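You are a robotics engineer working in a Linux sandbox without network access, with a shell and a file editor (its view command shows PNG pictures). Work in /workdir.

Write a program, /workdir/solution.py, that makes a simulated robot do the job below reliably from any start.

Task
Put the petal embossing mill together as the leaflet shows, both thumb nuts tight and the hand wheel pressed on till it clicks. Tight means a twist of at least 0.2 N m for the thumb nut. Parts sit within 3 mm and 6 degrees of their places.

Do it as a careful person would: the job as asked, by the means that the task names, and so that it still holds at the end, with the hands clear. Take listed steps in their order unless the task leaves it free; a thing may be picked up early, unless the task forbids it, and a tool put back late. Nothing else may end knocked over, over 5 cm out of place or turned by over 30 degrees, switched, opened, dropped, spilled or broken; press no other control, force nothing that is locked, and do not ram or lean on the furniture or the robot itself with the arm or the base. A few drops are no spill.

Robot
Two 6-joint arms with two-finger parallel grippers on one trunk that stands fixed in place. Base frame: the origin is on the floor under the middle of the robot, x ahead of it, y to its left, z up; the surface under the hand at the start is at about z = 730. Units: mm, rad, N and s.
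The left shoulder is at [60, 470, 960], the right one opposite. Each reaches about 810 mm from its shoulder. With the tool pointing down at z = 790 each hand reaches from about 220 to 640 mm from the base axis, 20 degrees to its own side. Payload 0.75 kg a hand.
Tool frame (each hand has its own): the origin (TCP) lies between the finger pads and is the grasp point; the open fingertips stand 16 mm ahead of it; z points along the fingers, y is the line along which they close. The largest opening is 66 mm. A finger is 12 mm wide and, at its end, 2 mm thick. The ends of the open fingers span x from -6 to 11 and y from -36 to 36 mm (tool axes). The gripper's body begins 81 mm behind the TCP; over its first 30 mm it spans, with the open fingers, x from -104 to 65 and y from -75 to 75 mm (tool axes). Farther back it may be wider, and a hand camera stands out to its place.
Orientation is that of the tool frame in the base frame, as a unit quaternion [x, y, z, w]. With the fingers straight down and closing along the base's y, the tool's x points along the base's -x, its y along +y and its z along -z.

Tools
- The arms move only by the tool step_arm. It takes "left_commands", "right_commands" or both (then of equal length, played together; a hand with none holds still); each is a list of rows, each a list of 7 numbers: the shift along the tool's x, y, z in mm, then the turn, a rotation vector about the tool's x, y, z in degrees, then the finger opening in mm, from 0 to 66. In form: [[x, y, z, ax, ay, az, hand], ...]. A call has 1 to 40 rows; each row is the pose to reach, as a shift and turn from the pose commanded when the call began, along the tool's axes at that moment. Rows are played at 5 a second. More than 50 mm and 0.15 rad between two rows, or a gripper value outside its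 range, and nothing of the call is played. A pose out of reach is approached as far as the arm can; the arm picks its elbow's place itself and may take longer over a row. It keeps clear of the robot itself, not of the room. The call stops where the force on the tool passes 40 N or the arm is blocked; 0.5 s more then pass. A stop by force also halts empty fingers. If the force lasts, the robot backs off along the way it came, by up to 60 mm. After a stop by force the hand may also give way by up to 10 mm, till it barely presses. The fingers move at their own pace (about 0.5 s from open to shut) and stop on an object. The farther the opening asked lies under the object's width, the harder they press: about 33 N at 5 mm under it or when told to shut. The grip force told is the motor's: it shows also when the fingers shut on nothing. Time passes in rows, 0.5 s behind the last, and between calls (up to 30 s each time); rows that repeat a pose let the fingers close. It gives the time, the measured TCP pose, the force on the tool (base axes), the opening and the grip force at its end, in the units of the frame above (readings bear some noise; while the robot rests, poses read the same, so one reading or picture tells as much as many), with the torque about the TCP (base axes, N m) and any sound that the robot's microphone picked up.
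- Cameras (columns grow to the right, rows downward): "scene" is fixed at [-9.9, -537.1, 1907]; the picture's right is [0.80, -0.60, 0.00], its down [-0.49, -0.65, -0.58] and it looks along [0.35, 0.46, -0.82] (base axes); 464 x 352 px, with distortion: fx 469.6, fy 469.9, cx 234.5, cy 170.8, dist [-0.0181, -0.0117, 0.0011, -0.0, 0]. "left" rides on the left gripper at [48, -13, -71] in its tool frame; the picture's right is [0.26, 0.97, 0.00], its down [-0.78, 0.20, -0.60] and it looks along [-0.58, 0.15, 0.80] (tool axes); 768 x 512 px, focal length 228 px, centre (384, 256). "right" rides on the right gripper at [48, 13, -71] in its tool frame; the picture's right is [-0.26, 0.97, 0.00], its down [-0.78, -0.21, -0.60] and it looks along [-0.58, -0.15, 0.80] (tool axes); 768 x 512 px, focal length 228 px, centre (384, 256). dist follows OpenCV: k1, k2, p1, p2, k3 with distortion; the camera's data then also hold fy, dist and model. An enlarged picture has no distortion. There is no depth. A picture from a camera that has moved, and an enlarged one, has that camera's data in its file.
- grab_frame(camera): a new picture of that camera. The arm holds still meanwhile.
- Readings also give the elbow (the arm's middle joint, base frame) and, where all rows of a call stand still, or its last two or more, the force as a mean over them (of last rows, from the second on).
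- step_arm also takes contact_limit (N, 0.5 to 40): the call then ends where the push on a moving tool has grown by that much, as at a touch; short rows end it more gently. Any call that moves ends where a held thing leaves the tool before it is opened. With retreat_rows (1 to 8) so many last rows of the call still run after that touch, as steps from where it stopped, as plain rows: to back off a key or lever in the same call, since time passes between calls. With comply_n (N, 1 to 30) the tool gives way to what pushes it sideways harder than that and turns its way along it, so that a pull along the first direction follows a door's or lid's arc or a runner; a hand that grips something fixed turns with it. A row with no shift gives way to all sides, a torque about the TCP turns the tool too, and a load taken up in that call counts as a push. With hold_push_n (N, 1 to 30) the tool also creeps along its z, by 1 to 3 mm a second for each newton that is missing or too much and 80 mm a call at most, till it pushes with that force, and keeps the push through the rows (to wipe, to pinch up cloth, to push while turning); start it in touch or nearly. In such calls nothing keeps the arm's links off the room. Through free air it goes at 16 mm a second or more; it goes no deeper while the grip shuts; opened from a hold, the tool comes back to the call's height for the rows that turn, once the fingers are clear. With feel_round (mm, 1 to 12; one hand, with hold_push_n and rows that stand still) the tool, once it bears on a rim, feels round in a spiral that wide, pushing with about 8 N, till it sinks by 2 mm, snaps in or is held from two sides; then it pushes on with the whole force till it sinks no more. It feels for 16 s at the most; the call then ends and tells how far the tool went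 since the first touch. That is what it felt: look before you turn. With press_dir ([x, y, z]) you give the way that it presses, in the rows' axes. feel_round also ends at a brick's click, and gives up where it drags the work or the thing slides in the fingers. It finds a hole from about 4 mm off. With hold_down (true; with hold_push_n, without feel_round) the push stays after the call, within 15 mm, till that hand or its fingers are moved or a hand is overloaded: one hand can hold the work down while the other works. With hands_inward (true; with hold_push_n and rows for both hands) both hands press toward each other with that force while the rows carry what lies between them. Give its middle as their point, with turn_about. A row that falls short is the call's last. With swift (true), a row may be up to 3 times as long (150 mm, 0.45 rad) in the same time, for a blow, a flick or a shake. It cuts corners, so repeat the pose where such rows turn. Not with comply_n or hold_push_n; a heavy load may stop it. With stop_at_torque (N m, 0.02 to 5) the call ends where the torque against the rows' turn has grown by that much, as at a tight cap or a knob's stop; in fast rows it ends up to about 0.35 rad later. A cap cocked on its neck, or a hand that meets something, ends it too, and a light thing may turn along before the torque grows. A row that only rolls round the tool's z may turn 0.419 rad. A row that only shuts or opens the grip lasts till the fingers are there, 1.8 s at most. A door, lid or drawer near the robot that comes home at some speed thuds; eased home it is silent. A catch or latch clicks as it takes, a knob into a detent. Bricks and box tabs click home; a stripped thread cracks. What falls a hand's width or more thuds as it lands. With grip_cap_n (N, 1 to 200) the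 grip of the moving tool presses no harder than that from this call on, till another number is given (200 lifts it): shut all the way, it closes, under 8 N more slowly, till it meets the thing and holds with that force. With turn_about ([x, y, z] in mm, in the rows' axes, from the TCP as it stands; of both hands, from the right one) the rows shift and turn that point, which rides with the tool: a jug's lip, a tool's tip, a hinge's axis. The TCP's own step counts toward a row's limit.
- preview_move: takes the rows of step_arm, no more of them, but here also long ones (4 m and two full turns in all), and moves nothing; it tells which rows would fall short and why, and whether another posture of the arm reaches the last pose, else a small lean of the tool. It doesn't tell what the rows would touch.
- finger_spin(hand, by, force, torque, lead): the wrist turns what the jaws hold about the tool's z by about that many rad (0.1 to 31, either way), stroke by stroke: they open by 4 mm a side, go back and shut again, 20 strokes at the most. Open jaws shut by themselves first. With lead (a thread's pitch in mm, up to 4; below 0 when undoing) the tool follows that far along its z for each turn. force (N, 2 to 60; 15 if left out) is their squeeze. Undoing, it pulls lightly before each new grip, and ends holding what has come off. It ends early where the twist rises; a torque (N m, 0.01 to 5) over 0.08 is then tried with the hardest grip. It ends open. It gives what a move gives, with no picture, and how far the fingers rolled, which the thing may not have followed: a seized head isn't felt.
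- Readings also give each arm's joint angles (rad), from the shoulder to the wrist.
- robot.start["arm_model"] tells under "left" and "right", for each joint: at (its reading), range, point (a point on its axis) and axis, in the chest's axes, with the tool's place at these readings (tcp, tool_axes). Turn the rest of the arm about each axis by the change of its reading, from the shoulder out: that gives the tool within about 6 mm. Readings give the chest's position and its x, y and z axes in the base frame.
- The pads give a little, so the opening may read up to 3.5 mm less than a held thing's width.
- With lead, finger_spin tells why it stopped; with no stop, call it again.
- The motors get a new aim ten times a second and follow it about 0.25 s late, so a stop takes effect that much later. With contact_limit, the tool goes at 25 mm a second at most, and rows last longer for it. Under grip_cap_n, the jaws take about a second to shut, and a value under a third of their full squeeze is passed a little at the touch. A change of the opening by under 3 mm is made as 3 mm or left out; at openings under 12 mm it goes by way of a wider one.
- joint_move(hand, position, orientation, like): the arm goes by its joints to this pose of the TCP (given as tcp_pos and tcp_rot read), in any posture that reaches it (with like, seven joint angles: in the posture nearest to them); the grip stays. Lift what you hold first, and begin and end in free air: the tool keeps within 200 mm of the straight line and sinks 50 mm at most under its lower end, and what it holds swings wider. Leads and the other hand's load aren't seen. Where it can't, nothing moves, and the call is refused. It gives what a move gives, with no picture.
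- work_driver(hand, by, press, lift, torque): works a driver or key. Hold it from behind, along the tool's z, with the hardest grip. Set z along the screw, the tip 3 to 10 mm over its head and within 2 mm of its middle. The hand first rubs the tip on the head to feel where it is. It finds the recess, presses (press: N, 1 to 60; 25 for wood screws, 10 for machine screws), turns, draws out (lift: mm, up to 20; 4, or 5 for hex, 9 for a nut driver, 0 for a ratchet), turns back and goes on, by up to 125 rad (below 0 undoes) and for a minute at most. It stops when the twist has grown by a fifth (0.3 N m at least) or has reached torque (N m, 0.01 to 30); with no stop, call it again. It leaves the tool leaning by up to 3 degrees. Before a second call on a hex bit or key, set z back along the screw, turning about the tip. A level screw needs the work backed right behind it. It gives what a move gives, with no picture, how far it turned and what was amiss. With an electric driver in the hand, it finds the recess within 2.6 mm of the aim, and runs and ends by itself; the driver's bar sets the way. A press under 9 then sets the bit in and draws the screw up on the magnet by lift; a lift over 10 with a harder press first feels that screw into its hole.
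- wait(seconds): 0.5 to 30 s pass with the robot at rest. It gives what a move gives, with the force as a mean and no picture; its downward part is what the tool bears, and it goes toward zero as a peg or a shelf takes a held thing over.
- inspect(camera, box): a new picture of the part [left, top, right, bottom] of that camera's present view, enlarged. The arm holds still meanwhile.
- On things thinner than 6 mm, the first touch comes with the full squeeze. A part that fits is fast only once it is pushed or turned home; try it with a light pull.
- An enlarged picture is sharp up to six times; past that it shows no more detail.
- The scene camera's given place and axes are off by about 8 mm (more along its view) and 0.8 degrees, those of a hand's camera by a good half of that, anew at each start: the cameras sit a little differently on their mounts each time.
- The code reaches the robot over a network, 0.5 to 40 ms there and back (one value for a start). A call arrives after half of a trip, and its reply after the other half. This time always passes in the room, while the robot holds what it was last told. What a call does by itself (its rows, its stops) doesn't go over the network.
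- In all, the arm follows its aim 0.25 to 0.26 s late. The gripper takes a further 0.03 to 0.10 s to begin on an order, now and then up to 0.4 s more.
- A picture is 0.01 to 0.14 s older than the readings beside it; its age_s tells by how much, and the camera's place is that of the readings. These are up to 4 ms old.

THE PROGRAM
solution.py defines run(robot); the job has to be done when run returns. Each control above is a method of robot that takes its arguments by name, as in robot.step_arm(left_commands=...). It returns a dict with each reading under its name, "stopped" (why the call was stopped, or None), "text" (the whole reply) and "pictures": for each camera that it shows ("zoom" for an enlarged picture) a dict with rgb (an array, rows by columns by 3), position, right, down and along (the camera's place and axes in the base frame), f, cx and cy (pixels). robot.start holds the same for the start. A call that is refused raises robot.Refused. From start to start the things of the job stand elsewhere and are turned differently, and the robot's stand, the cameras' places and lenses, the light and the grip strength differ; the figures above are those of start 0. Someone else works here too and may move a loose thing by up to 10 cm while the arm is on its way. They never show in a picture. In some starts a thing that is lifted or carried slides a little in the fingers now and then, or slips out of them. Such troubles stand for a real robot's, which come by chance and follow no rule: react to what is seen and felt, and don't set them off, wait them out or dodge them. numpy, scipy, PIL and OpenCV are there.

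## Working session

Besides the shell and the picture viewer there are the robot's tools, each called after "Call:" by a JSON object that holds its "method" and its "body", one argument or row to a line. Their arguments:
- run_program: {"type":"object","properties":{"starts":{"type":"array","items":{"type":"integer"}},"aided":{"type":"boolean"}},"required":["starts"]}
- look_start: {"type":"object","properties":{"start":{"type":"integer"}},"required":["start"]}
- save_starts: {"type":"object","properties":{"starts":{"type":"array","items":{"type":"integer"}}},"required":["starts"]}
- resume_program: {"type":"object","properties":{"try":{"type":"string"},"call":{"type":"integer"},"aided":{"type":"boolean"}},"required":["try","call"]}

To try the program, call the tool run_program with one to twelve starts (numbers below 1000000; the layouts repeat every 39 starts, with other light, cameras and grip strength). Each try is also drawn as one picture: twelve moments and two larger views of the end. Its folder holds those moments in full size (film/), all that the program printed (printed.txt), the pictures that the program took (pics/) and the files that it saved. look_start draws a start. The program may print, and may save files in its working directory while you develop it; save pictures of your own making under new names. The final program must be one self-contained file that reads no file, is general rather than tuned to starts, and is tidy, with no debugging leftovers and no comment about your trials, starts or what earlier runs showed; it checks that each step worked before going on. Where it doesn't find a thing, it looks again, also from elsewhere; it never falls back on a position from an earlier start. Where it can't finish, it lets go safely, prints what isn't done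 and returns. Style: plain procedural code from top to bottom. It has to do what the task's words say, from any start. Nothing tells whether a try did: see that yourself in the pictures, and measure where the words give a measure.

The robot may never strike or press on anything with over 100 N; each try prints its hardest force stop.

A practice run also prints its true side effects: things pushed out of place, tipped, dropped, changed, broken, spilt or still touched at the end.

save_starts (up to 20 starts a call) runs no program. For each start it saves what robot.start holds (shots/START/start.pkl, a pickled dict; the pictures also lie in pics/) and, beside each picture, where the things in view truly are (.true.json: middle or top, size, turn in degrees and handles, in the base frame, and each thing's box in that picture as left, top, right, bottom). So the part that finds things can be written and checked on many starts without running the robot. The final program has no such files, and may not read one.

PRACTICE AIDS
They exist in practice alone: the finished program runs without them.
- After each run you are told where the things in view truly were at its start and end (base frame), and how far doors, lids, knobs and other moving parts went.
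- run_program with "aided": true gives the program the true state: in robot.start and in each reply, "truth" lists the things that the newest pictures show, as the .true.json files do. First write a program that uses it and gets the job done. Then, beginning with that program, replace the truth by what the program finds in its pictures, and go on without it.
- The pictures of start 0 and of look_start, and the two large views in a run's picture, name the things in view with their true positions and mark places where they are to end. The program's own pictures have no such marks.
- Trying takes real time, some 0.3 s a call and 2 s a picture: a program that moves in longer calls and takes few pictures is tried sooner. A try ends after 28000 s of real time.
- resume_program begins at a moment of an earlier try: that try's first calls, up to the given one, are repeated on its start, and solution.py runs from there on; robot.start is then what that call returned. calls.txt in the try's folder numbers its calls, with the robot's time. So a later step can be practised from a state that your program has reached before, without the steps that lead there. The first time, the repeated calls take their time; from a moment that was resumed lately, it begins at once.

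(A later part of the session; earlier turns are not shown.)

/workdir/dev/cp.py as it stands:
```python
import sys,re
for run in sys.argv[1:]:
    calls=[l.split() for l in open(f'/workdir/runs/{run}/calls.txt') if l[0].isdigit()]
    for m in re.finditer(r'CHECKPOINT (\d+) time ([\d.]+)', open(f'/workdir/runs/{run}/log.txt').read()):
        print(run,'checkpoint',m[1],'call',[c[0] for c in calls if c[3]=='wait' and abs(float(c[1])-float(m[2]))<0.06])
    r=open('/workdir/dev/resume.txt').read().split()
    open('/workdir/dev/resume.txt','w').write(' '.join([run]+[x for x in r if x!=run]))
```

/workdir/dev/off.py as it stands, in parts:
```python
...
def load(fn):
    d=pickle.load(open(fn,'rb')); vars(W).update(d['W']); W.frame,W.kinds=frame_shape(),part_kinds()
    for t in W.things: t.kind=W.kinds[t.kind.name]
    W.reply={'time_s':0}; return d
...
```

```bash
cd /workdir; cat src/e_world.py
```

```text
# ---------------------------------------------------------------- looking

BLOB_AREAS = {'rubber roller': (600, 3300), 'hand wheel': (700, 3300), 'brass roller': (700, 3300), 'bridge plate': (2500, 11000),
              'feed table': (700, 5000), 'thumb nut': (90, 800), 'pressure block': (100, 1200), 'bearing block': (170, 1800)}


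def place_view(V):
    V.camera = camera_pose(V.hand, V.q, offsets_of(V.hand))
    V.eye, V.tool = V.camera[:3, 3], tool_pose(V.hand, V.q)
    V.own = [(V.gripper, V.tool), (STAND, np.eye(4))]
    return V


def hand_view(h, picture):
    arm = W.arms[h]
    V = view(picture, np.eye(4))
    as_read = pose(np.array([picture[k] for k in ('right', 'down', 'along')]).T, picture['position'])
    V.hand, V.tint, V.gripper = h, arm.tint, gripper(arm.opening, 1)
    V.q = backward(h, as_read @ inv(CAMERA_MOUNT[h]))
    keep(V) #D
    return place_view(V)


def look(h, centre=None, radius=0.0):
    """A picture by the hand's camera: the whole of it, or enlarged round a place."""
    arm = W.arms[h]
    if centre is not None:
        x = carry(inv(camera_pose(h, arm.q, offsets_of(h))), [centre])[0]
        depth = max(x[2], 20)
        half = np.array([1.5, 1]) * np.clip(arm.focal * radius * np.linalg.norm(x) / depth ** 2, 43, 256)
        middle = np.clip(arm.focal * x[:2] / depth + [384, 256], half, [768, 512] - half)
        if half[1] < 220:
            corners = np.r_[middle - half, middle + half].round().astype(int).tolist()
            return hand_view(h, W.robot.inspect(camera=h, box=corners)['pictures']['zoom'])
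    picture = W.robot.grab_frame(camera=h)['pictures'][h]
    arm.tint = board_tint(picture['rgb'], arm.tint)
    return hand_view(h, picture)


def middle_of(model, T):
    return carry(T, [model.centre])[0]


def look_at(h, thing):
    T = tool_pose(h) @ W.arms[h].grip if thing is W.arms[h].held else thing.T
    return look(h, middle_of(thing.kind.model, T), 1.3 * thing.kind.model.radius + 10)


def find_mount(h, picture):
    """Where the camera truly sits on the hand, from the edges of the fingers in its picture."""
    V, fingers = view(picture, CAMERA_MOUNT[h]), finger_shape(W.arms[h].opening)
    fingers.length = fingers.length * np.where(fingers.at[:, 2] > -36, 1, 1e-4)
    poses = [shift((CAMERA_MOUNT[h][:3, 3] - [4, 0, 0]) * s) for s in (-0.12, -0.06, 0, 0.06, 0.12)]
    fits = [refine([V], fingers, T, belief(np.eye(4), 5, 0.2), []) for T in sweep(V, fingers, poses, 12, [], 5)]
    best = max(fits, key=lambda f: f.score)
    log('mount', h, best.score, gap(np.eye(4), inv(best.T))[:3]) #D
    return inv(best.T) @ CAMERA_MOUNT[h] if best.score > 0.5 else None


def calibrate(V, fit):
    """Kalman update of the arm's offsets and the frame's place from a sighting of the frame."""
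    centre = shift(W.frame.centre)
    sighted = inv(V.camera) @ fit.T @ centre
    noise = 4 * np.linalg.inv(fit.weight) + np.diag(np.repeat([0.5, 0.15 * DEG], 3) ** 2)
    steps = np.tile(np.repeat([1e-4, 1e-4, 0.02, 1e-4], 3), 2).tolist() + [0.02, 0.02, 0.02, 1e-4]

    def miss(state):
        return gap(frame_pose(state) @ centre, camera_pose(V.hand, V.q, offsets_of(V.hand, state)) @ sighted)

    for drift in (0.15, 3, 60):
        spread, state = W.spread + np.diag(np.r_[np.zeros(24), drift, drift, 0, drift / 150] ** 2), W.state
        for _ in range(3):
            now = miss(state)
            J = np.array([(miss(state + d) - now) / d.sum() for d in np.diag(steps)]).T
            surprise, S = now + J @ (W.state - state), J @ spread @ J.T + noise
            gain = spread @ J.T @ np.linalg.inv(S)
            state = W.state - gain @ surprise
        oddness = surprise @ np.linalg.solve(S, surprise)
        log('  frame', V.hand, fit.score, surprise[:3], surprise[3:] / DEG, oddness, level=1) #D
        if oddness < 30:
            W.state, W.spread = state, spread - gain @ J @ spread
            return True
    return False


def doubt_frame():
    """Allow for the frame having slid a little under a push."""
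    W.spread = W.spread + np.diag(np.r_[np.zeros(24), 2, 2, 0, DEG] ** 2)


def covers(V, skip=None):
    """Everything that may hide something from a view."""
    arm = W.arms[V.hand]
    held = [(arm.held.kind.model, V.tool @ arm.grip)] if arm.held and arm.held is not skip else []
    return V.own + held + loose_shapes(skip)


def sight_frame(views, guesses=(), reach=25):
    """Find the frame in views from one posture and learn from it. Gives its pose as these views show it."""
    V, F = views[0], frame_pose()
    others = covers(V) + seated_shapes()
    fits = [] if len(guesses) else [refine(views, W.frame, F, belief(F, 5, 1.5), others)]
    if not fits or fits[0].score < 0.5:
        guesses = guesses if len(guesses) else F @ spin(np.outer([-8, -4, 0, 4, 8], DEG * Z))
        fits += [refine(views, W.frame, T, belief(T, 20, 5), others, (12, 8, 5, 3, 2, 1.2)) for T in sweep(V, W.frame, guesses, reach, others, 5)]
    fit = max(fits, key=lambda f: f.score, default=None)
    if fit: show(V, W.frame, fit.T, others, f'frame {fit.score:.2f}') #D
    if fit is None or fit.score < 0.42:
        return None
    teal, _, in_view = coverage(V, W.frame, fit.T, ['teal'], others)
    sighted = inv(V.camera) @ fit.T
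    if teal < 0.55 or in_view < 0.1 or not calibrate(V, fit):
        return None
    for U in views:
        place_view(U)
    return refine(views, W.frame, V.camera @ sighted, belief(frame_pose(), 0.35, 0.1), covers(V) + seated_shapes(), (2, 1.2)).T


def blobs(V, mask, z, areas):
    """Middles and outlines of the patches of a mask whose size, were they at height z, is within areas."""
    mask = cv2.morphologyEx(mask.astype(np.uint8), cv2.MORPH_OPEN, np.ones((3, 3)))
    n, labels, stats, centres = cv2.connectedComponentsWithStats(cv2.morphologyEx(mask, cv2.MORPH_CLOSE, np.ones((3, 3))))
    found = []
    for i in range(1, n):
        place = on_plane(V, centres[i], z)[0]
        x = project(V, place[None])[1][0]
        area = stats[i, 4] * x[2] ** 3 / V.f ** 2 / np.linalg.norm(x)
        if areas[0] < area < areas[1] and np.linalg.norm(x) < 650 and place[0] > 140:
            found.append((area, place, np.argwhere(labels == i)[:, ::-1]))
    return [f[1:] for f in sorted(found, key=lambda f: -f[0])]


def find_frame(V):
    """Search a whole picture for the frame."""
    others = covers(V) + seated_shapes()
    for place, _ in blobs(V, colours(V)['teal'], TABLE_Z + 45, (4000, 45000))[:2]:
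        guesses = shift(np.r_[place[:2], W.state[26]]) @ turns_about(Z, 60) @ shift([10, 0, 0])
        fits = [refine([V], W.frame, T, belief(T, 20, 5), others, (12, 8, 5, 3, 2, 1.2)) for T in sweep(V, W.frame, guesses, 45, others, 6)]
        fit = max(fits, key=lambda f: f.score, default=None)
        if fit and fit.score > 0.58 and coverage(V, W.frame, fit.T, ['teal'], others)[2] > 0.55:
            W.state[[24, 25, 27]] = fit.T[0, 3], fit.T[1, 3], np.arctan2(fit.T[1, 0], fit.T[0, 0])
            W.spread[[24, 25, 27], [24, 25, 27]] += [100 ** 2, 100 ** 2, 1]
            if calibrate(V, fit):
                W.frame_known = True
                place_view(V)
                return True
    return False


def strain(q):
    """How awkward postures are."""
    limits = np.maximum(np.maximum(JOINT_LOW + 0.22 - q, q - JOINT_HIGH + 0.22), 0) / 0.22
    stretch = np.maximum(1.1 - q[..., 2], 0) / 0.38
    return np.where(in_reach(q), 0.5 * (limits ** 2).sum(-1) + stretch ** 2 + 0.1 * np.abs(q[..., 3]) + 0.05 * np.abs(q[..., 5]), np.inf)


def viewpoint(h, target, away, tried=()):
    """A posture that shows a place from above and clear of the fingers, unlike the postures tried."""
    arm = W.arms[h]
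    grid = np.meshgrid(np.arange(12) * 30 * DEG, np.array([8, 22, 36, 50]) * DEG, np.arange(12) * 30 * DEG, [1, 1.3])
    yaw, tilt, roll, far = [g.ravel() for g in grid]
    R = pointing(yaw, tilt, roll)
    eyes = target - away * far[:, None] * R[..., 2]
    q = joints_for(h, pose(R @ align(unit([0, -0.4, 1]), Z), eyes) @ inv(arm.mount))
    cost = strain(q) + 1.2 * tilt + 2 * (far - 1) + 0.15 * np.abs(q - arm.q).sum(1)
    for other_hand, other in tried:
        eye = camera_pose(other_hand, other, offsets_of(other_hand))[:3, 3]
        cost += 1.5 * np.exp(-((unit(eyes - target) - unit(eye - target)) ** 2).sum(1) / 0.2)
        cost += (other_hand == h) * 0.8 * np.exp(-(q - other)[:, 5] ** 2)
    screens = [(STAND, np.eye(4))] + [s for s in mill_shapes()[:1] if np.linalg.norm(middle_of(*s) - target) > 60]
    shapes = obstacles() + W.leaflet + W.unseen
    for i in np.argsort(cost)[:min(150, np.isfinite(cost).sum())]:
        if not any(hidden(m, T, eyes[i], target[None], 8)[0] for m, T in screens) and free_room(h, q[i:i + 1], WIDE_OPEN, shapes)[0] > 24:
            return q[i]
    return None


def go_and_see(target, away, tried, hands=None):
    """Bring a camera over a place, by the nearer arm if it can. Gives the hand."""
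    for h in hands or sorted(SIDE, key=lambda h: np.linalg.norm(shoulder(h) - target)):
        q = viewpoint(h, target, away, tried)
        if q is not None:
            W.arms[h].fingers = W.arms[h].fingers if W.arms[h].held else WIDE_OPEN
            travel(h, q)
            tried.append((h, q))
            return h
    raise Trouble('a place is out of sight')


def floor_under(place):
    x = carry(inv(W.board), [place])[0]
    return W.board[2, 3] - BOARD_THICKNESS * (abs(x[0]) > BOARD.high[0] or abs(x[1]) > BOARD.high[1])


def likely_rest(kind, T):
    """What is to be believed of a part that seems to lie at T: if it is nearly level, it lies level."""
    ups = (kind.rests[:, None] @ kind.same)[..., 2, :3].reshape(-1, 3) @ T[:3, :3].T
    up, centre = ups[np.argmax(ups[:, 2])], middle_of(kind.model, T)
    if up[2] < np.cos(8.5 * DEG):
        return belief(T, 5, 5)
    tilt, axis = rotvec(align(up, Z)), T[:3, :3] @ kind.axis
    level = nudge(T, np.r_[0, 0, 0, tilt - axis * (tilt @ axis)], centre)
    height = carry(level, kind.model.corners)[:, 2].min() - floor_under(centre)
    if abs(height) > 3.5:
        return belief(level, [10, 10, 4], [2, 2, 20])
    return belief(shift(-height * Z) @ level, [10, 10, 1.5], [1, 1, 20])


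def fit_part(views, kind, T, prior, others, widths=(9, 6, 4, 2.5, 1.5, 1.2)):
    """Refine a part's pose. A round part is kept from turning about its own axis."""
    axis = np.r_[0, 0, 0, T[:3, :3] @ kind.axis]
    fit = refine(views, kind.model, T, Record(T=prior.T, weight=prior.weight + 1e7 * np.outer(axis, axis)), others, widths)
    fit.score /= kind.crisp
    return fit


def best_match(V, kind, poses, reach, others, sd=(6, 8), keep=4):
    """The best fit of a part that starts from any of the poses, judged by its edges and its colour."""
    best = Record(quality=0.0, score=0.0, in_view=0.0, T=poses[0])
    for T in sweep(V, kind.model, poses, reach, others, keep):
        fit = fit_part([V], kind, T, belief(T, *sd), others, (9, 6, 4, 2.5, 1.5))
        inside, rim, in_view = coverage(V, kind.model, fit.T, kind.colours, others)
        fit.quality = fit.score * min(1, inside / 0.7) * (1 - max(0, rim - 0.25)) * min(1, in_view / 0.45)
        fit.in_view = in_view
        best = max(best, fit, key=lambda f: f.quality)
    return best


def settle(views, kind, T, others):
    """The exact pose of a loose part that lies at about T, or end over end from that."""
    fits = [fit_part(views, kind, U, likely_rest(kind, U), others, (4, 2.5, 1.5, 1.2)) for U in [T] + [T @ twin for twin in kind.twins]]
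    log('   settle', [round(f.evidence) for f in fits], [round(f.score, 2) for f in fits]) #D
    return max(fits, key=lambda f: f.evidence + 12 * (f is fits[0])).T


def identify(V, kind, place, lenient):
    """The pose of a part of this kind near a place, however it lies, or None."""
    model, others = kind.model, covers(V) + mill_shapes()
    lying = shift(np.r_[place[:2], floor_under(place) + kind.lifted / 2]) @ turns_about(Z, int(16 + 0.55 * model.radius))[:, None] @ kind.rests
    lying = lying.reshape(-1, 4, 4)
    best = best_match(V, kind, lying, 7 + 0.2 * model.radius, others, keep=6)
    if best.quality < 0.68 and model.radius < 50:
        leaning = [nudge(T, np.r_[0, 0, 3, 23 * DEG * a], middle_of(model, T)) for T in lying for a in (X, Y, -X, -Y)]
        best = max(best, best_match(V, kind, leaning, 9, others, keep=6), key=lambda f: f.quality)
    show(V, model, best.T, others, f'{kind.name[:7]} {best.score:.2f} {best.quality:.2f}') #D
    if best.quality < (0.45 if lenient else 0.58) or best.in_view < (0.5 if lenient else 0.9):
        return None
    return settle([V], kind, best.T, others)


def find_again(thing, views):
    """Find a part near where it is thought to lie, in views of which the first is the newest."""
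    kind, V = thing.kind, views[0]
    others, centre = covers(V, thing) + mill_shapes(), middle_of(kind.model, thing.T)
    poses = [nudge(thing.T, np.r_[0, 0, 0, a * DEG * Z], centre) for a in (0, -5, 5)]
    best = best_match(V, kind, poses, 12, others, keep=3)
    show(V, kind.model, best.T, others, f'again {best.score:.2f} {best.quality:.2f}') #D
    still = np.linalg.norm(middle_of(kind.model, best.T) - centre) < 4
    if best.quality < 0.45 and not (still and best.score > 0.65):
        return False
    thing.T = settle(views if still else views[:1], kind, best.T, others)
    return True


def note_holder(kind, T):
    """A part that lies above the board has its holder under it."""
    low, centre = carry(T, kind.model.corners)[:, 2].min(), middle_of(kind.model, T)
    if kind.lifted and low > W.board[2, 3] + 3 and not any(np.linalg.norm(U[:2, 3] - centre[:2]) < 30 for _, U in W.holders):
        top = centre[2] - 3 * (kind.name == 'bridge plate') - W.board[2, 3]
        half = [13, 0.62 * (kind.model.high - kind.model.centre)[1] + 5]
        yaw = np.arctan2(-T[0, 1], T[1, 1])
        W.holders.append((solid([box(-half[0], half[0], -half[1], half[1], 0, top)]), pose(turn(yaw * Z), np.r_[centre[:2], W.board[2, 3]])))


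def note_wood(V, unexplained):
    """Take wooden things on the board for obstacles."""
    top = W.board[2, 3]
    on_board = silhouette(V, [(solid([box(-155, 155, -395, 395, -1, 0)]), W.board)])
    for place, pixels in blobs(V, colours(V)['wood'] & unexplained & on_board, top + 12, (200, 2500)):
        steep = unit(V.eye - place)[2] > 0.75
        if steep and not any(np.linalg.norm(U[:2, 3] - place[:2]) < 60 for _, U in W.holders):
            low, high = [cv2.convexHull((on_plane(V, pixels, z) - place)[:, :2].astype(np.float32)) for z in (top, top + 20)]
            area, outline = cv2.intersectConvexConvex(low, high)
            if area > 60:
                W.holders.append((solid([prism(outline[:, 0], 2, 0, 24)]), shift(np.r_[place[:2], top])))
                log('holder at', place, area) #D


def missing(name):
    return sum(n == name for n, _ in SEATS) - sum(t.kind.name == name for t in W.things)


def forget(thing, T):
    """Strike a part from the list, to be looked for first where it was last thought to be."""
    W.things = [t for t in W.things if t is not thing]
    W.lost_at = middle_of(thing.kind.model, T) * [1, 1, 0] + W.board[2, 3] * Z


def scan(V, lenient=False):
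    """Bring the list of loose parts up to date with a whole picture just taken. Only if lenient do half hidden ones count."""
    for thing in [t for t in W.things if t.seat is None and not any(t is a.held for a in W.arms.values())]:
        pixel, x = project(V, middle_of(thing.kind.model, thing.T)[None])
        if 30 < x[0, 2] < 450 and (pixel > 25).all() and (pixel < V.size - 25).all():
            inside, _, in_view = coverage(V, thing.kind.model, thing.T, thing.kind.colours, covers(V, thing) + mill_shapes())
            if in_view > 0.7 and inside < 0.2 and not find_again(thing, [look_at(V.hand, thing)]):
                log('gone', thing.kind.name, inside) #D
                forget(thing, thing.T)
    close_ups, by_hand = [], silhouette(V, V.own[:1], 5)
    for name, areas in BLOB_AREAS.items():
        kind = W.kinds[name]
        unexplained = ~silhouette(V, covers(V) + mill_shapes(), 2)
        for place, pixels in blobs(V, colours(V)[kind.colours[0]] & unexplained, W.board[2, 3] + 15, areas):
            x = carry(inv(W.board), [place])[0]
            whole = (pixels > 1).all() and (pixels < V.size - 2).all() and not by_hand[pixels[:, 1], pixels[:, 0]].any()
            if missing(name) <= 0 or not whole or not -215 < x[0] < 215 + 60 * lenient or abs(x[1]) > 560 or np.linalg.norm(place - V.eye) > 480:
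                continue
            size = 1.35 * kind.model.radius + 10
            near = [U for U, p, r in close_ups if np.linalg.norm(p - place) < 10 and size <= r < 1.7 * size]
            U = near[0] if near else look(V.hand, place, size)
            close_ups.append((U, place, size))
            T = identify(U, kind, place, lenient)
            if T is not None and all(np.linalg.norm(middle_of(*s) - middle_of(kind.model, T)) > 14 for s in loose_shapes()):
                W.things.append(Record(kind=kind, T=T, seat=None))
                note_holder(kind, T)
                log('found', name, middle_of(kind.model, T), 'up', T[2, :3], 'yaw', np.arctan2(T[1, 0], T[0, 0]) / DEG) #D
    note_wood(V, ~silhouette(V, covers(V) + mill_shapes(), 3))


BOARD = shape([box(-170, 170, -410, 410, -BOARD_THICKNESS, 0)], step=6)
WALL = solid([box(-600, 900, 560, 900, -90, 900)])


def find_board(views):
    """Fit the board to the purple in the views; behind it the leaflet stands."""
    points = []
    for V in map(place_view, views):
        for _, pixels in blobs(V, colours(V)['board'], W.state[26], (15000, np.inf)):
            points.append(on_plane(V, pixels[::5], W.state[26])[:, :2])
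    if not points:
        raise Trouble('the board is not to be seen')
    centre, size, angle = cv2.minAreaRect(np.vstack(points).astype(np.float32))
    yaw = ((angle + 90 * (size[0] > size[1]) + 90) % 180 - 90) * DEG
    T = pose(turn(yaw * Z), np.r_[centre, W.state[26]])
    W.board = refine(views, BOARD, T, belief(T, [30, 30, 0.1], [0.01, 0.01, 3]), [], (16, 10, 6, 3, 2)).T
    W.fixed = [(STAND, np.eye(4)), (BOARD, W.board), (solid([box(-600, 900, -1200, 1200, -90, -BOARD_THICKNESS)]), W.board),
               (WALL, W.board)]
    W.leaflet = [(solid([prism([[205, -9], [400, 270], [500, 270], [500, -9]], 1, -330, 330)]), W.board)]
    W.unseen = [(solid([box(-220, 260, -520, 520, 0, 40)]), W.board)]
    log('board', W.board[:3, 3], rotvec(W.board) / DEG, size) #D


def search(names, places=None):
    """Look over the board, from ever new sides, until no part of these kinds is missing."""
    tried = []
    grid = [(0, 270), (0, -270), (110, 0), (-130, 0), (130, 330), (130, -330), (-140, 330), (-140, -330), (130, 150), (130, -150)]
    targets = list(places or []) + list(carry(W.board, np.c_[grid, np.zeros(len(grid))]))
    for k, target in enumerate(targets + targets):
        if all(missing(n) <= 0 for n in names):
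            return True
        try:
            scan(look(go_and_see(target, 290, tried)), k >= len(targets))
        except Trouble as trouble:
            log('search:', trouble) #D
            continue
    return all(missing(n) <= 0 for n in names)


def survey():
    """Find the frame, calibrate both arms on it, then find the board and the parts."""
    tried, wide = [], []
    found = any(find_frame(hand_view(h, W.robot.start['pictures'][h])) for h in SIDE)
    for x, y in [(460, 110), (460, -110), (460, 330), (460, -330), (380, 0), (560, 0)]:
        found = found or find_frame(look(go_and_see(np.array([x, y, TABLE_Z]), 380, tried)))
    if not found:
        raise Trouble('the frame is not to be seen')
    for h in ('right', 'left'):
        tried, sightings = [], 0
        while sightings < 3:
            if len(tried) > 7:
                raise Trouble(f'the {h} arm cannot be calibrated on the frame')
            centre = middle_of(W.frame, frame_pose())
            wide.append(look(go_and_see(centre, 270, tried, [h])))
            sightings += sight_frame([look(h, centre, 130), wide[-1]], reach=40) is not None or find_frame(place_view(wide[-1]))
    find_board(wide)
    scan(wide[-1])
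    search(W.kinds)


def begin(robot):
    W.robot, W.frame, W.kinds, W.frame_known = robot, frame_shape(), part_kinds(), False
    W.things, W.holders, W.leaflet, W.unseen, W.lost_at, W.heard = [], [], [], [], None, ''
    W.fixed = [(STAND, np.eye(4)), (solid([box(100, 1300, -1200, 1200, 600, TABLE_Z + 150)]), np.eye(4)),
               (WALL, shift([400, 30, TABLE_Z]))]
    W.state = np.r_[np.zeros(24), 0, 0, TABLE_Z + BOARD_THICKNESS, 0]
    W.spread = np.diag(np.r_[np.tile(np.repeat([2.5 * DEG, 2.5 * DEG, 1.5, 0.4 * DEG], 3), 2), 1, 1, 1.5, 0.01] ** 2)
    W.arms = {h: Record(other=other, held=None, grip=None, width=0.0, fingers=WIDE_OPEN, way=np.zeros(6), trim=np.zeros((2, 6)))
              for h, other in (('left', 'right'), ('right', 'left'))}
    take_in(robot.start)
    for h, arm in W.arms.items():
        picture = robot.start['pictures'][h]
        arm.focal, arm.tint = picture['f'], board_tint(picture['rgb'], np.array([0.12, 0.22, 4.8]))
        mount = find_mount(h, picture)
        arm.mount = CAMERA_MOUNT[h] if mount is None else mount
    for h in SIDE:
        anchor(h)
```

```bash
cd /workdir; python dev/cp.py 029_start0 029_start16 029_start18 029_start19 029_start3 029_start4 029_start11 029_start10 | grep -E "checkpoint (3|4|5|9|10|11) "; for s in 0 18; do echo "--- $s"; awk '/===== 9/,/===== 10/' runs/029_start$s/log.txt | grep -v "show\|frame seen\|  frame \|settle\|arrive" | cut -c1-200 | head -70; done
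```

```text
029_start0 checkpoint 3 call ['236']
029_start0 checkpoint 4 call ['279']
029_start0 checkpoint 5 call ['321']
029_start0 checkpoint 9 call ['970']
029_start0 checkpoint 10 call ['1025']
029_start0 checkpoint 11 call ['1067']
029_start16 checkpoint 3 call ['191']
029_start16 checkpoint 4 call ['243']
029_start16 checkpoint 5 call ['281']
029_start16 checkpoint 9 call ['648']
029_start16 checkpoint 10 call ['833']
029_start16 checkpoint 11 call ['898']
029_start18 checkpoint 3 call ['233']
029_start18 checkpoint 4 call ['293']
029_start18 checkpoint 5 call ['330']
029_start18 checkpoint 9 call ['832']
029_start18 checkpoint 10 call ['927']
029_start18 checkpoint 11 call ['1010']
029_start19 checkpoint 3 call ['191']
029_start19 checkpoint 4 call ['249']
029_start19 checkpoint 5 call ['282']
029_start19 checkpoint 9 call ['636']
029_start19 checkpoint 10 call ['812']
029_start19 checkpoint 11 call ['872']
029_start3 checkpoint 3 call ['180']
029_start3 checkpoint 4 call ['215']
029_start3 checkpoint 5 call ['270']
029_start11 checkpoint 3 call ['205']
029_start11 checkpoint 4 call ['299']
029_start11 checkpoint 5 call ['335']
029_start11 checkpoint 9 call ['794']
029_start11 checkpoint 10 call ['841']
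029_start11 checkpoint 11 call ['876']
029_start10 checkpoint 3 call ['191']
029_start10 checkpoint 4 call ['228']
029_start10 checkpoint 5 call ['287']
029_start10 checkpoint 9 call ['645']
029_start10 checkpoint 10 call ['695']
029_start10 checkpoint 11 call ['823']
--- 0
[1395.6  3266] ===== 9 hand wheel
[1395.6  3266] direct hand wheel ('right', np.float64(0.5224407390187852)) seat [ inf 0.27]
[1395.6  3266] pick plan right 0.52 rough False width 54.40 tool z [ 0.06  0.29 -0.95] x [ 0.01 -0.96 -0.29] q [ 0.17  0.87  1.16  0.35  1.03 -1.49]
[1398.9  3271]  seen again [ 1.64 -0.71 -1.78] [-0.12  0.18 -0.06]
[1400.6  3274]  seen again [-0.07  0.13 -0.24] [-0.12 -0.16  0.04]
[1404.7  3278]    advance [ 0.33  1.73 -5.74] miss [-0.06  0.64 -0.33] [ 0.09 -0.02  0.1 ] force [-18.5  -4.    4.4]
[1405.4  3279]    advance [ 0.33  1.73 -5.74] miss [ 0.05 -0.14 -0.83] [ 0.11 -0.05 -0.02] force [-19.1  -4.4   2.7]
[1406.5  3281]  gripped 54.00 of 54.40 33.00
[1408.2  3285]  grip 0.80 True [-1.2   0.12  0.26] [-0.   -0.14 -0.01] opening 54.00
[1408.2  3285] bring 0.29 tool z [ 0.49  0.24 -0.84] x [ 0.1  -0.97 -0.22] q [ 0.71  0.85  1.22 -0.26  0.54 -0.62]
[1411.3  3292]  grip 0.84 True [ 0.06  0.02 -0.01] [ 0.   -0.06  0.01] opening 54.00
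[1416.1  3302]  grip 0.81 True [-0.02  0.    0.08] [0.   0.1  0.01] opening 54.00
[1418.9  3306]    advance [0.08 2.5  0.  ] miss [0.15 0.41 0.1 ] [ 0.13  0.25 -0.05] force [-14.  -13.7   2.8]
[1419.6  3307]    advance [0.08 2.5  0.  ] miss [0.5  0.73 0.46] [ 0.24  0.22 -0.09] force [-15.7 -13.9   3.2]
[1420.4  3309]    advance [0.19 5.82 0.  ] miss [-1.23  5.56  1.08] [ 0.71 -0.06  0.24] force [-20.9 -21.2   6.3]
[1421.1  3312]    coax 0 side [0. 0. 0.] left [-1.4  13.96  1.62] [0.25 0.16 0.02] force [9.1 0.2 4.1]
[1421.9  3314]    coax 1 side [-0.91  0.03  1.  ] left [-1.28 14.04  1.73] [0.15 0.11 0.28] force [ 8.3 -0.5  3.2]
[1422.6  3316]    coax 2 side [ 1.49 -0.05 -0.13] left [-1.33 14.19  1.76] [ 0.23  0.07 -0.07] force [ -9.3 -12.4   4. ]
[1423.3  3318]    coax 3 side [-1.31  0.04 -1.  ] left [-1.17 13.94  1.74] [0.18 0.1  0.15] force [ 7.3 -2.1  4.3]
[1424.1  3320]    coax 4 side [ 0.31 -0.01  1.77] left [-1.24 13.9   1.82] [ 0.04 -0.03 -0.1 ] force [ -6.6 -12.6   2.3]
[1424.8  3322]    coax 5 side [ 1.05 -0.03 -1.65] left [-1.31 13.73  1.7 ] [ 0.01 -0.06 -0.2 ] force [-11.3 -13.9   4. ]
[1425.6  3324]    coax 6 side [-2.03  0.06  0.55] left [ 1.55 12.31  0.92] [-0.32  0.01  0.17] force [ 26.1  15.8 -10.6]
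[1426.4  3327]    coax 7 side [ 2.   -0.06  1.04] left [ 0.53 10.15 -0.94] [-0.17  0.19 -0.35] force [-13.7 -14.    1.8]
[1427.9  3331]    advance [0.14 4.23 0.  ] miss [0.3  1.19 0.85] [ 0.12 -0.05 -0.17] force [-14.7 -14.5   2.4]
[1428.7  3333]    advance [0.14 4.23 0.  ] miss [-0.44  2.28  0.89] [ 0.27 -0.1  -0.14] force [-16.  -15.6   2.8]
[1429.4  3335]    advance [0.14 4.23 0.  ] miss [-1.    5.69  0.88] [ 0.49 -0.22  0.17] force [-18.  -18.7   4.2]
[1429.4  3338]  grip 0.74 True [-0.01  0.07 -0.67] [-0.1  -4.63 -0.43] opening 54.00
[1429.4  3338]  pushed hand wheel of 20 left 4.23
[1430.6  3341]    press 4 [-13.7 -15.3   2.4] real 4.62 [ 0.71 -5.49 -1.2 ]
[1431.3  3343]    press 7 [ -5.7 -13.4   2.1] real 9.14 [ 0.49 -5.21 -1.2 ]
[1432.0  3346]    press 10 [ -3.1 -11.8   2.7] real 9.60 [ 0.17 -4.26 -1.  ]
[1432.8  3348]    press 13 [ -0.6 -12.8   3. ] real 12.65 [-0.16 -3.98 -1.03]
[1433.5  3350]    press 16 [ -7.3 -22.3   1.9] real 16.98 [-0.24 -3.62 -1.07]
[1434.2  3352]    press 19 [  0.1 -18.    4.3] real 18.56 [-0.32 -3.49 -0.94]
[1435.0  3354] SOUND ['heard: snap'] 'snap'
[1435.0  3354]    press 22 [  6.3 -17.3   7.5] real 22.85 [-0.39 -2.74 -0.92]
[1439.0  3364]  seat hand wheel 0.91 [-0.84 -1.51  0.89] [ 0.11 -0.    0.08]
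[1440.4  3365] CHECKPOINT 10 time 1440.40
[1440.4  3365] ===== 10 feed table
--- 18
[1369.5  3246] ===== 9 hand wheel
[1369.5  3246] direct hand wheel ('right', np.float64(0.5223173987455729)) seat [ inf 0.25]
[1369.5  3246] pick plan right 0.52 rough False width 54.40 tool z [-0.06  0.33 -0.94] x [-0.02 -0.94 -0.33] q [ 0.28  0.82  1.28  0.4   1.02 -1.48]
[1379.3  3258]  seen again [ 0.88 -4.01  1.61] [-2.9   0.24  0.56]
[1380.8  3261]  seen again [-0.05  0.07 -0.06] [ 0.01 -0.14  0.01]
[1384.8  3265]    advance [-0.4   1.71 -5.74] miss [0.48 0.3  0.06] [ 0.04 -0.09 -0.08] force [5.4 0.8 3.6]
[1385.5  3266]    advance [-0.4   1.71 -5.74] miss [1.8  0.69 1.7 ] [ 0.18 -0.51 -0.13] force [-5.9 -1.4  5. ]
[1387.9  3269]    advance [-0.4   1.71 -5.74] miss [ 0.83 -0.36  0.42] [ 0.01  0.01 -0.05] force [4.8 1.1 3.9]
[1388.6  3270]    advance [-0.4   1.71 -5.74] miss [1.12 0.37 1.3 ] [ 0.04 -0.1  -0.16] force [ 1.3 -0.8  4.6]
[1390.3  3274]  gripped 54.10 of 54.40 32.90
[1392.0  3279]  grip 0.78 True [ 0.27 -0.01  0.31] [ 0.01 -0.16  0.03] opening 54.10
[1392.0  3279] bring 0.28 tool z [ 0.24  0.26 -0.93] x [ 0.09 -0.96 -0.25] q [ 0.78  0.94  0.96  0.02  0.85 -0.86]
[1395.1  3287]  grip 0.85 True [ 0.65 -0.05  2.31] [-0.02  0.32 -0.08] opening 53.80
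[1397.0  3293]  grip 0.82 True [ 0.   -0.   -0.02] [-0.02  0.05 -0.07] opening 53.80
[1401.4  3300]    advance [-0.07  2.5   0.  ] miss [0.62 0.2  0.28] [-0.2  -0.13 -0.13] force [-16.2 -16.8   1.4]
[1402.1  3302]    advance [-0.07  2.5   0.  ] miss [ 0.05  1.42 -0.07] [-0.13 -0.18 -0.06] force [-17.8 -18.2   1.8]
[1402.9  3304]    advance [-0.18  6.04  0.  ] miss [-1.38  6.25 -0.49] [ 0.64 -0.38 -0.32] force [-25.2 -27.7   6.4]
[1403.6  3306]    coax 0 side [0. 0. 0.] left [-1.74 14.23  1.68] [ 0.32 -0.1  -0.2 ] force [9.7 3.4 5.8]
[1404.4  3309]    coax 1 side [-0.91 -0.03  1.  ] left [-1.35 13.98  1.82] [ 0.17 -0.22  0.05] force [ 1.4 -6.7  3.2]
[1405.1  3311]    coax 2 side [ 1.49  0.04 -0.13] left [-1.26 13.87  1.75] [ 0.27 -0.12 -0.01] force [ -8.6 -13.9   4.7]
[1405.9  3313]    coax 3 side [-1.31 -0.04 -1.  ] left [-1.79 13.26  3.11] [-0.03  0.17  0.26] force [10.7 -0.1  7.2]
[1406.6  3315]    coax 4 side [0.31 0.01 1.77] left [0.89 9.79 2.23] [-0.3   0.03  0.08] force [-11.5 -16.4  -2.9]
[1408.1  3319]    advance [-0.13  4.29  0.  ] miss [-0.12  1.43  0.79] [-0.05 -0.24  0.16] force [-17.4 -19.1   1.9]
[1408.9  3322]    advance [-0.13  4.29  0.  ] miss [-1.54  4.51  0.57] [ 0.25 -0.3   0.3 ] force [-19.7 -22.1   2.5]
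[1409.6  3324]    coax 0 side [0. 0. 0.] left [-1.66  4.82  0.35] [ 0.19 -0.14  0.18] force [ 3.1 -3.8  3.4]
[1410.3  3326]    coax 1 side [-0.91 -0.03  1.  ] left [-1.24  4.3   0.31] [ 0.15 -0.17  0.27] force [ 6.8 -1.3  3.5]
[1411.1  3328]    coax 2 side [ 1.49  0.04 -0.13] left [-1.32  4.21  0.63] [ 0.31 -0.07 -0.21] force [-18.5 -22.5   2.3]
[1411.8  3330]    coax 3 side [-1.31 -0.04 -1.  ] left [-1.84  3.62  1.  ] [-0.22  0.36  0.23] force [12.   2.2  8.7]
[1412.6  3333]    coax 4 side [0.31 0.01 1.77] left [-0.76  3.9   0.32] [-0.04 -0.03  0.33] force [-18.2 -22.9  -0.3]
[1413.3  3335]    coax 5 side [ 1.05  0.03 -1.65] left [-0.92  3.74  0.64] [ 0.07 -0.03  0.11] force [-20.7 -24.1   4.6]
[1414.1  3338]    coax 6 side [-2.03 -0.06  0.55] left [0.51 3.74 0.33] [-0.27  0.06  0.52] force [26.7 17.8 -8.7]
[1414.9  3340]    coax 7 side [2.   0.06 1.04] left [-1.34  3.85  0.47] [0.03 0.19 0.24] force [-21.2 -25.8   2.2]
[1415.7  3343]    coax 8 side [-0.82 -0.02 -2.25] left [-1.47  3.56  0.43] [0.06 0.28 0.02] force [ -4.  -12.6   7.9]
[1416.5  3345]    coax 9 side [-0.97 -0.03  2.36] left [-1.2   3.41 -0.07] [0.01 0.18 0.05] force [ 16.4   9.  -10. ]
[1418.0  3349]    advance [-0.1   3.37  0.  ] miss [-0.76  3.32  0.09] [ 0.66 -0.06  0.02] force [-22.6 -24.1   5.2]
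[1418.0  3352]  grip 0.78 False [ 0.11  0.04 -1.4 ] [ 0.02 -7.14  0.1 ] opening 53.80
[1418.0  3352]  pushed hand wheel of 20 left 5.23
[1419.8  3356] stopped stopped in row 5 (right hand): the force on the tool passed its limit at 40 N (the readings are from after the stop); the commanded pose is now the measured one [-16.5 -19.4  -0
[1422.0  3362] TROUBLE the right arm was stopped: stopped in row 5 (right hand): the force on the tool passed its limit at 40 N (the readings are from after the stop); the commanded pose is now the me
[1423.0  3363] bring 0.82 tool z [ 0.49  0.16 -0.86] x [ 0.1  -0.99 -0.12] q [ 0.88  0.89  1.11 -0.44  0.7  -0.48]
[1425.4  3369]  grip 0.84 True [ 0.06  0.03 -0.01] [-0.01 -0.01 -0.06] opening 53.80
[1427.4  3375]  grip 0.81 True [-0.02 -0.03  0.04] [0.   0.05 0.02] opening 53.80
[1430.2  3380]    advance [-0.07  2.5   0.  ] miss [0.92 0.53 0.84] [ 0.14 -0.2  -0.13] force [-12.8 -16.4   2.2]
[1430.9  3381]    advance [-0.07  2.5   0.  ] miss [-0.31  1.08  0.29] [ 0.16 -0.2  -0.  ] force [-14.9 -17.6   2.4]
[1431.7  3383]    advance [-0.16  6.06  0.  ] miss [-1.51  6.01 -0.16] [ 0.85 -0.43  0.25] force [-19.6 -26.    6. ]
[1432.4  3386]    coax 0 side [0. 0. 0.] left [-2.64 14.08  1.4 ] [ 0.55  0.38 -0.2 ] force [7.8 3.1 4.9]
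[1433.2  3388]    coax 1 side [-0.91 -0.02  1.  ] left [-2.18 13.92  1.84] [0.3  0.22 0.03] force [7.4 0.9 3.4]
[1433.9  3391]    coax 2 side [ 1.49  0.04 -0.13] left [-2.06 13.88  1.86] [ 0.29  0.17 -0.01] force [-12.4 -20.7   3.5]
[1434.6  3393]    coax 3 side [-1.31 -0.03 -1.  ] left [-1.97 13.85  2.07] [0.12 0.08 0.26] force [6.7 1.4 5.6]
[1435.4  3395]    coax 4 side [0.31 0.01 1.77] left [-1.85 13.81  2.1 ] [ 0.28  0.08 -0.07] force [ -6.8 -14.8   2.1]
[1436.1  3397]    coax 5 side [ 1.05  0.03 -1.65] left [-1.94 13.7   2.09] [ 0.24  0.1  -0.08] force [-1.  -5.3  6.3]
[1436.9  3399]    coax 6 side [-2.03 -0.05  0.55] left [ 1.05  9.61 -1.32] [-0.39  0.3   0.2 ] force [ 20.7  16.8 -10.1]
[1438.4  3404]    advance [-0.11  4.25  0.  ] miss [-0.01  1.19  1.6 ] [ 0.23 -0.08 -0.04] force [-13.3 -18.2   1.6]
[1439.2  3406]    advance [-0.11  4.25  0.  ] miss [-0.22  2.    1.38] [ 0.35 -0.15  0.02] force [-14.1 -18.9   2. ]
[1439.9  3408]    advance [-0.11  4.25  0.  ] miss [-1.7  5.5  1.3] [ 0.77 -0.23  0.32] force [-15.9 -22.4   3.2]
[1439.9  3410]  grip 0.84 True [ 0.2   0.   -0.68] [-0.   -3.93  0.  ] opening 53.80
[1439.9  3410]  pushed hand wheel of 20 left 3.29
[1441.1  3413]    press 4 [-10.8 -18.6   3. ] real 7.44 [ 1.79 -5.37 -1.37]
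[1441.8  3415]    press 7 [-11.3 -20.9   2.3] real 9.19 [ 1.48 -5.05 -1.37]
[1442.6  3417]    press 10 [  0.  -11.2   4.2] real 10.91 [ 0.86 -4.03 -1.2 ]
[1443.3  3420]    press 13 [ -9.4 -27.9   3.3] real 17.89 [ 0.83 -3.94 -1.24]
[1444.0  3422]    press 16 [  3.3 -14.1   3.7] real 17.00 [ 0.82 -3.45 -1.34]
[1444.8  3424] SOUND ['heard: snap'] 'snap'
[1444.8  3424]    press 19 [  0.7 -19.5   6.6] real 19.69 [ 0.8  -2.94 -1.6 ]
[1448.8  3434]  seat hand wheel 0.89 [-0.2  -1.12  1.  ] [0.04 0.   0.34]
[1450.1  3435] CHECKPOINT 10 time 1450.10
[1450.1  3435] ===== 10 feed table
```

```bash
cd /workdir; for n in "rubber roller" "bearing block" "brass roller" "pressure block" "bridge plate" "thumb nut" "hand wheel" "feed table"; do echo "== $n"; grep -h " seat $n" runs/029_start*/log.txt | sed -e 's/.*seat [a-z]* [a-z]* //' | tr -d '[]' | python -c "
import sys,numpy as np
a=np.array([[float(x) for x in l.split()] for l in sys.stdin]); np.set_printoptions(precision=2,suppress=True)
print(len(a),'median',np.median(a,0),'sd',a.std(0),'max',np.abs(a).max(0))"; done; cat dev/off.py; python - <<'E'
import json,glob
f=sorted(glob.glob('/workdir/shots/0/pics/*scene.true.json'))[0]
for t in json.load(open(f)): print(t)
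E
```

```text
== rubber roller
11 median [ 0.79 -0.62 -0.15  0.59  0.38  0.   -0.03] sd [0.03 0.34 0.45 0.15 0.44 0.   0.19] max [0.84 0.81 0.84 0.67 0.86 0.01 0.43]
== bearing block
22 median [ 0.78 -0.12 -0.11  0.35  0.09 -0.06 -0.04] sd [0.07 0.54 0.36 0.41 0.55 0.76 0.9 ] max [0.92 1.31 0.97 1.41 1.4  3.36 2.83]
== brass roller
11 median [ 0.75 -0.34  0.16  1.21 -0.3   0.   -0.14] sd [0.04 0.61 0.63 0.4  0.47 0.01 0.24] max [0.79 1.31 0.98 1.97 0.73 0.01 0.52]
== pressure block
21 median [ 0.85  0.48 -0.11 -0.39  0.02 -1.13 -0.02] sd [0.05 0.41 0.3  0.4  1.02 1.32 0.15] max [0.93 1.27 0.67 0.92 3.97 3.16 0.39]
== bridge plate
10 median [ 0.97  0.46 -0.81  0.8   0.1  -0.15 -0.02] sd [0.01 0.49 0.39 0.22 0.08 0.29 0.17] max [0.98 1.3  1.13 1.01 0.25 0.55 0.4 ]
== thumb nut
42 median [ 0.94 -0.24 -0.1   0.7   0.01  0.06  0.  ] sd [0.07 0.77 0.56 0.69 0.89 2.49 0.  ] max [ 1.01  2.88  2.19  4.32  5.72 16.27  0.  ]
== hand wheel
11 median [ 0.87  0.02 -1.15  0.84  0.05  0.    0.33] sd [0.03 0.41 0.57 0.49 0.13 0.01 0.17] max [0.93 0.85 1.51 1.91 0.26 0.02 0.64]
== feed table
10 median [ 0.77  0.31 -0.4  -1.02 -0.3  -0.42 -0.42] sd [0.03 0.62 0.39 0.3  0.43 0.24 0.47] max [0.83 1.65 0.72 1.48 1.15 1.02 0.87]
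import sys,time,pickle,os; sys.path[:0]=['/workdir','/workdir/dev']
import numpy as np, solution as S
from solution import *
np.set_printoptions(precision=2,suppress=True,linewidth=200)
def load(fn):
    d=pickle.load(open(fn,'rb')); vars(W).update(d['W']); W.frame,W.kinds=frame_shape(),part_kinds()
    for t in W.things: t.kind=W.kinds[t.kind.name]
    W.reply={'time_s':0}; return d
S.log=lambda *a,**k: print(*[f'{x:.2f}' if isinstance(x,float) else x for x in a])
import glob,json
S.show=lambda *a,**k: None
OFFS={}
def getview(run,n,kept=None):
    """Rebuild view n of a run (sets W.state to that of the time)."""
    kept=kept or pickle.load(open(f'/workdir/runs/{run}/state.pkl','rb'))['kept']
    fs=[f for f in sorted(glob.glob(f'/workdir/runs/{run}/pics/*.png'),key=lambda f:int(os.path.basename(f).split('_')[0])) if not os.path.basename(f).startswith('000')]
    k=kept[n]
    if run not in OFFS:
        F=[json.load(open(f[:-3]+'json'))['f'] for f in fs]
        OFFS[run]=max(range(-6,7),key=lambda o:sum(0<=i-o<len(F) and abs(F[i-o]-kk['f'])<1 for i,kk in enumerate(kept)))
    off=OFFS[run]
    f=fs[n-off] if n>=off else f'/workdir/runs/{run}/pics/000_{k["hand"]}.png'
    j=json.load(open(f[:-3]+'json')); assert abs(j['f']-k['f'])<1,(f,j['f'],k['f'])
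    j['rgb']=cv2.imread(f)[:,:,::-1].copy()
    V=view(j,np.eye(4)); V.hand,V.tint,V.q,V.gripper,V.n=k['hand'],k['tint'],k['q'],gripper(k['opening'],1),n
    W.state=k['state'].copy(); return place_view(V)
def overlay(V,items,others=(),g=0.75):
    im=(255*(V.rgb[:,:,::-1]/255.)**g).astype(np.uint8).copy()
    for (m,U),col in zip(items,[(0,255,255),(255,0,255),(0,255,0),(0,0,255),(255,255,0)]*3):
        oth=list(others)+[o for o in items if o[1] is not U]
        for p in project(V,carry(U,m.at[visible(V,m,U,oth,900)]))[0]: cv2.circle(im,tuple(np.round(p*16).astype(int)),12,col,-1,cv2.LINE_AA,4)
    return im
time_s
things
```

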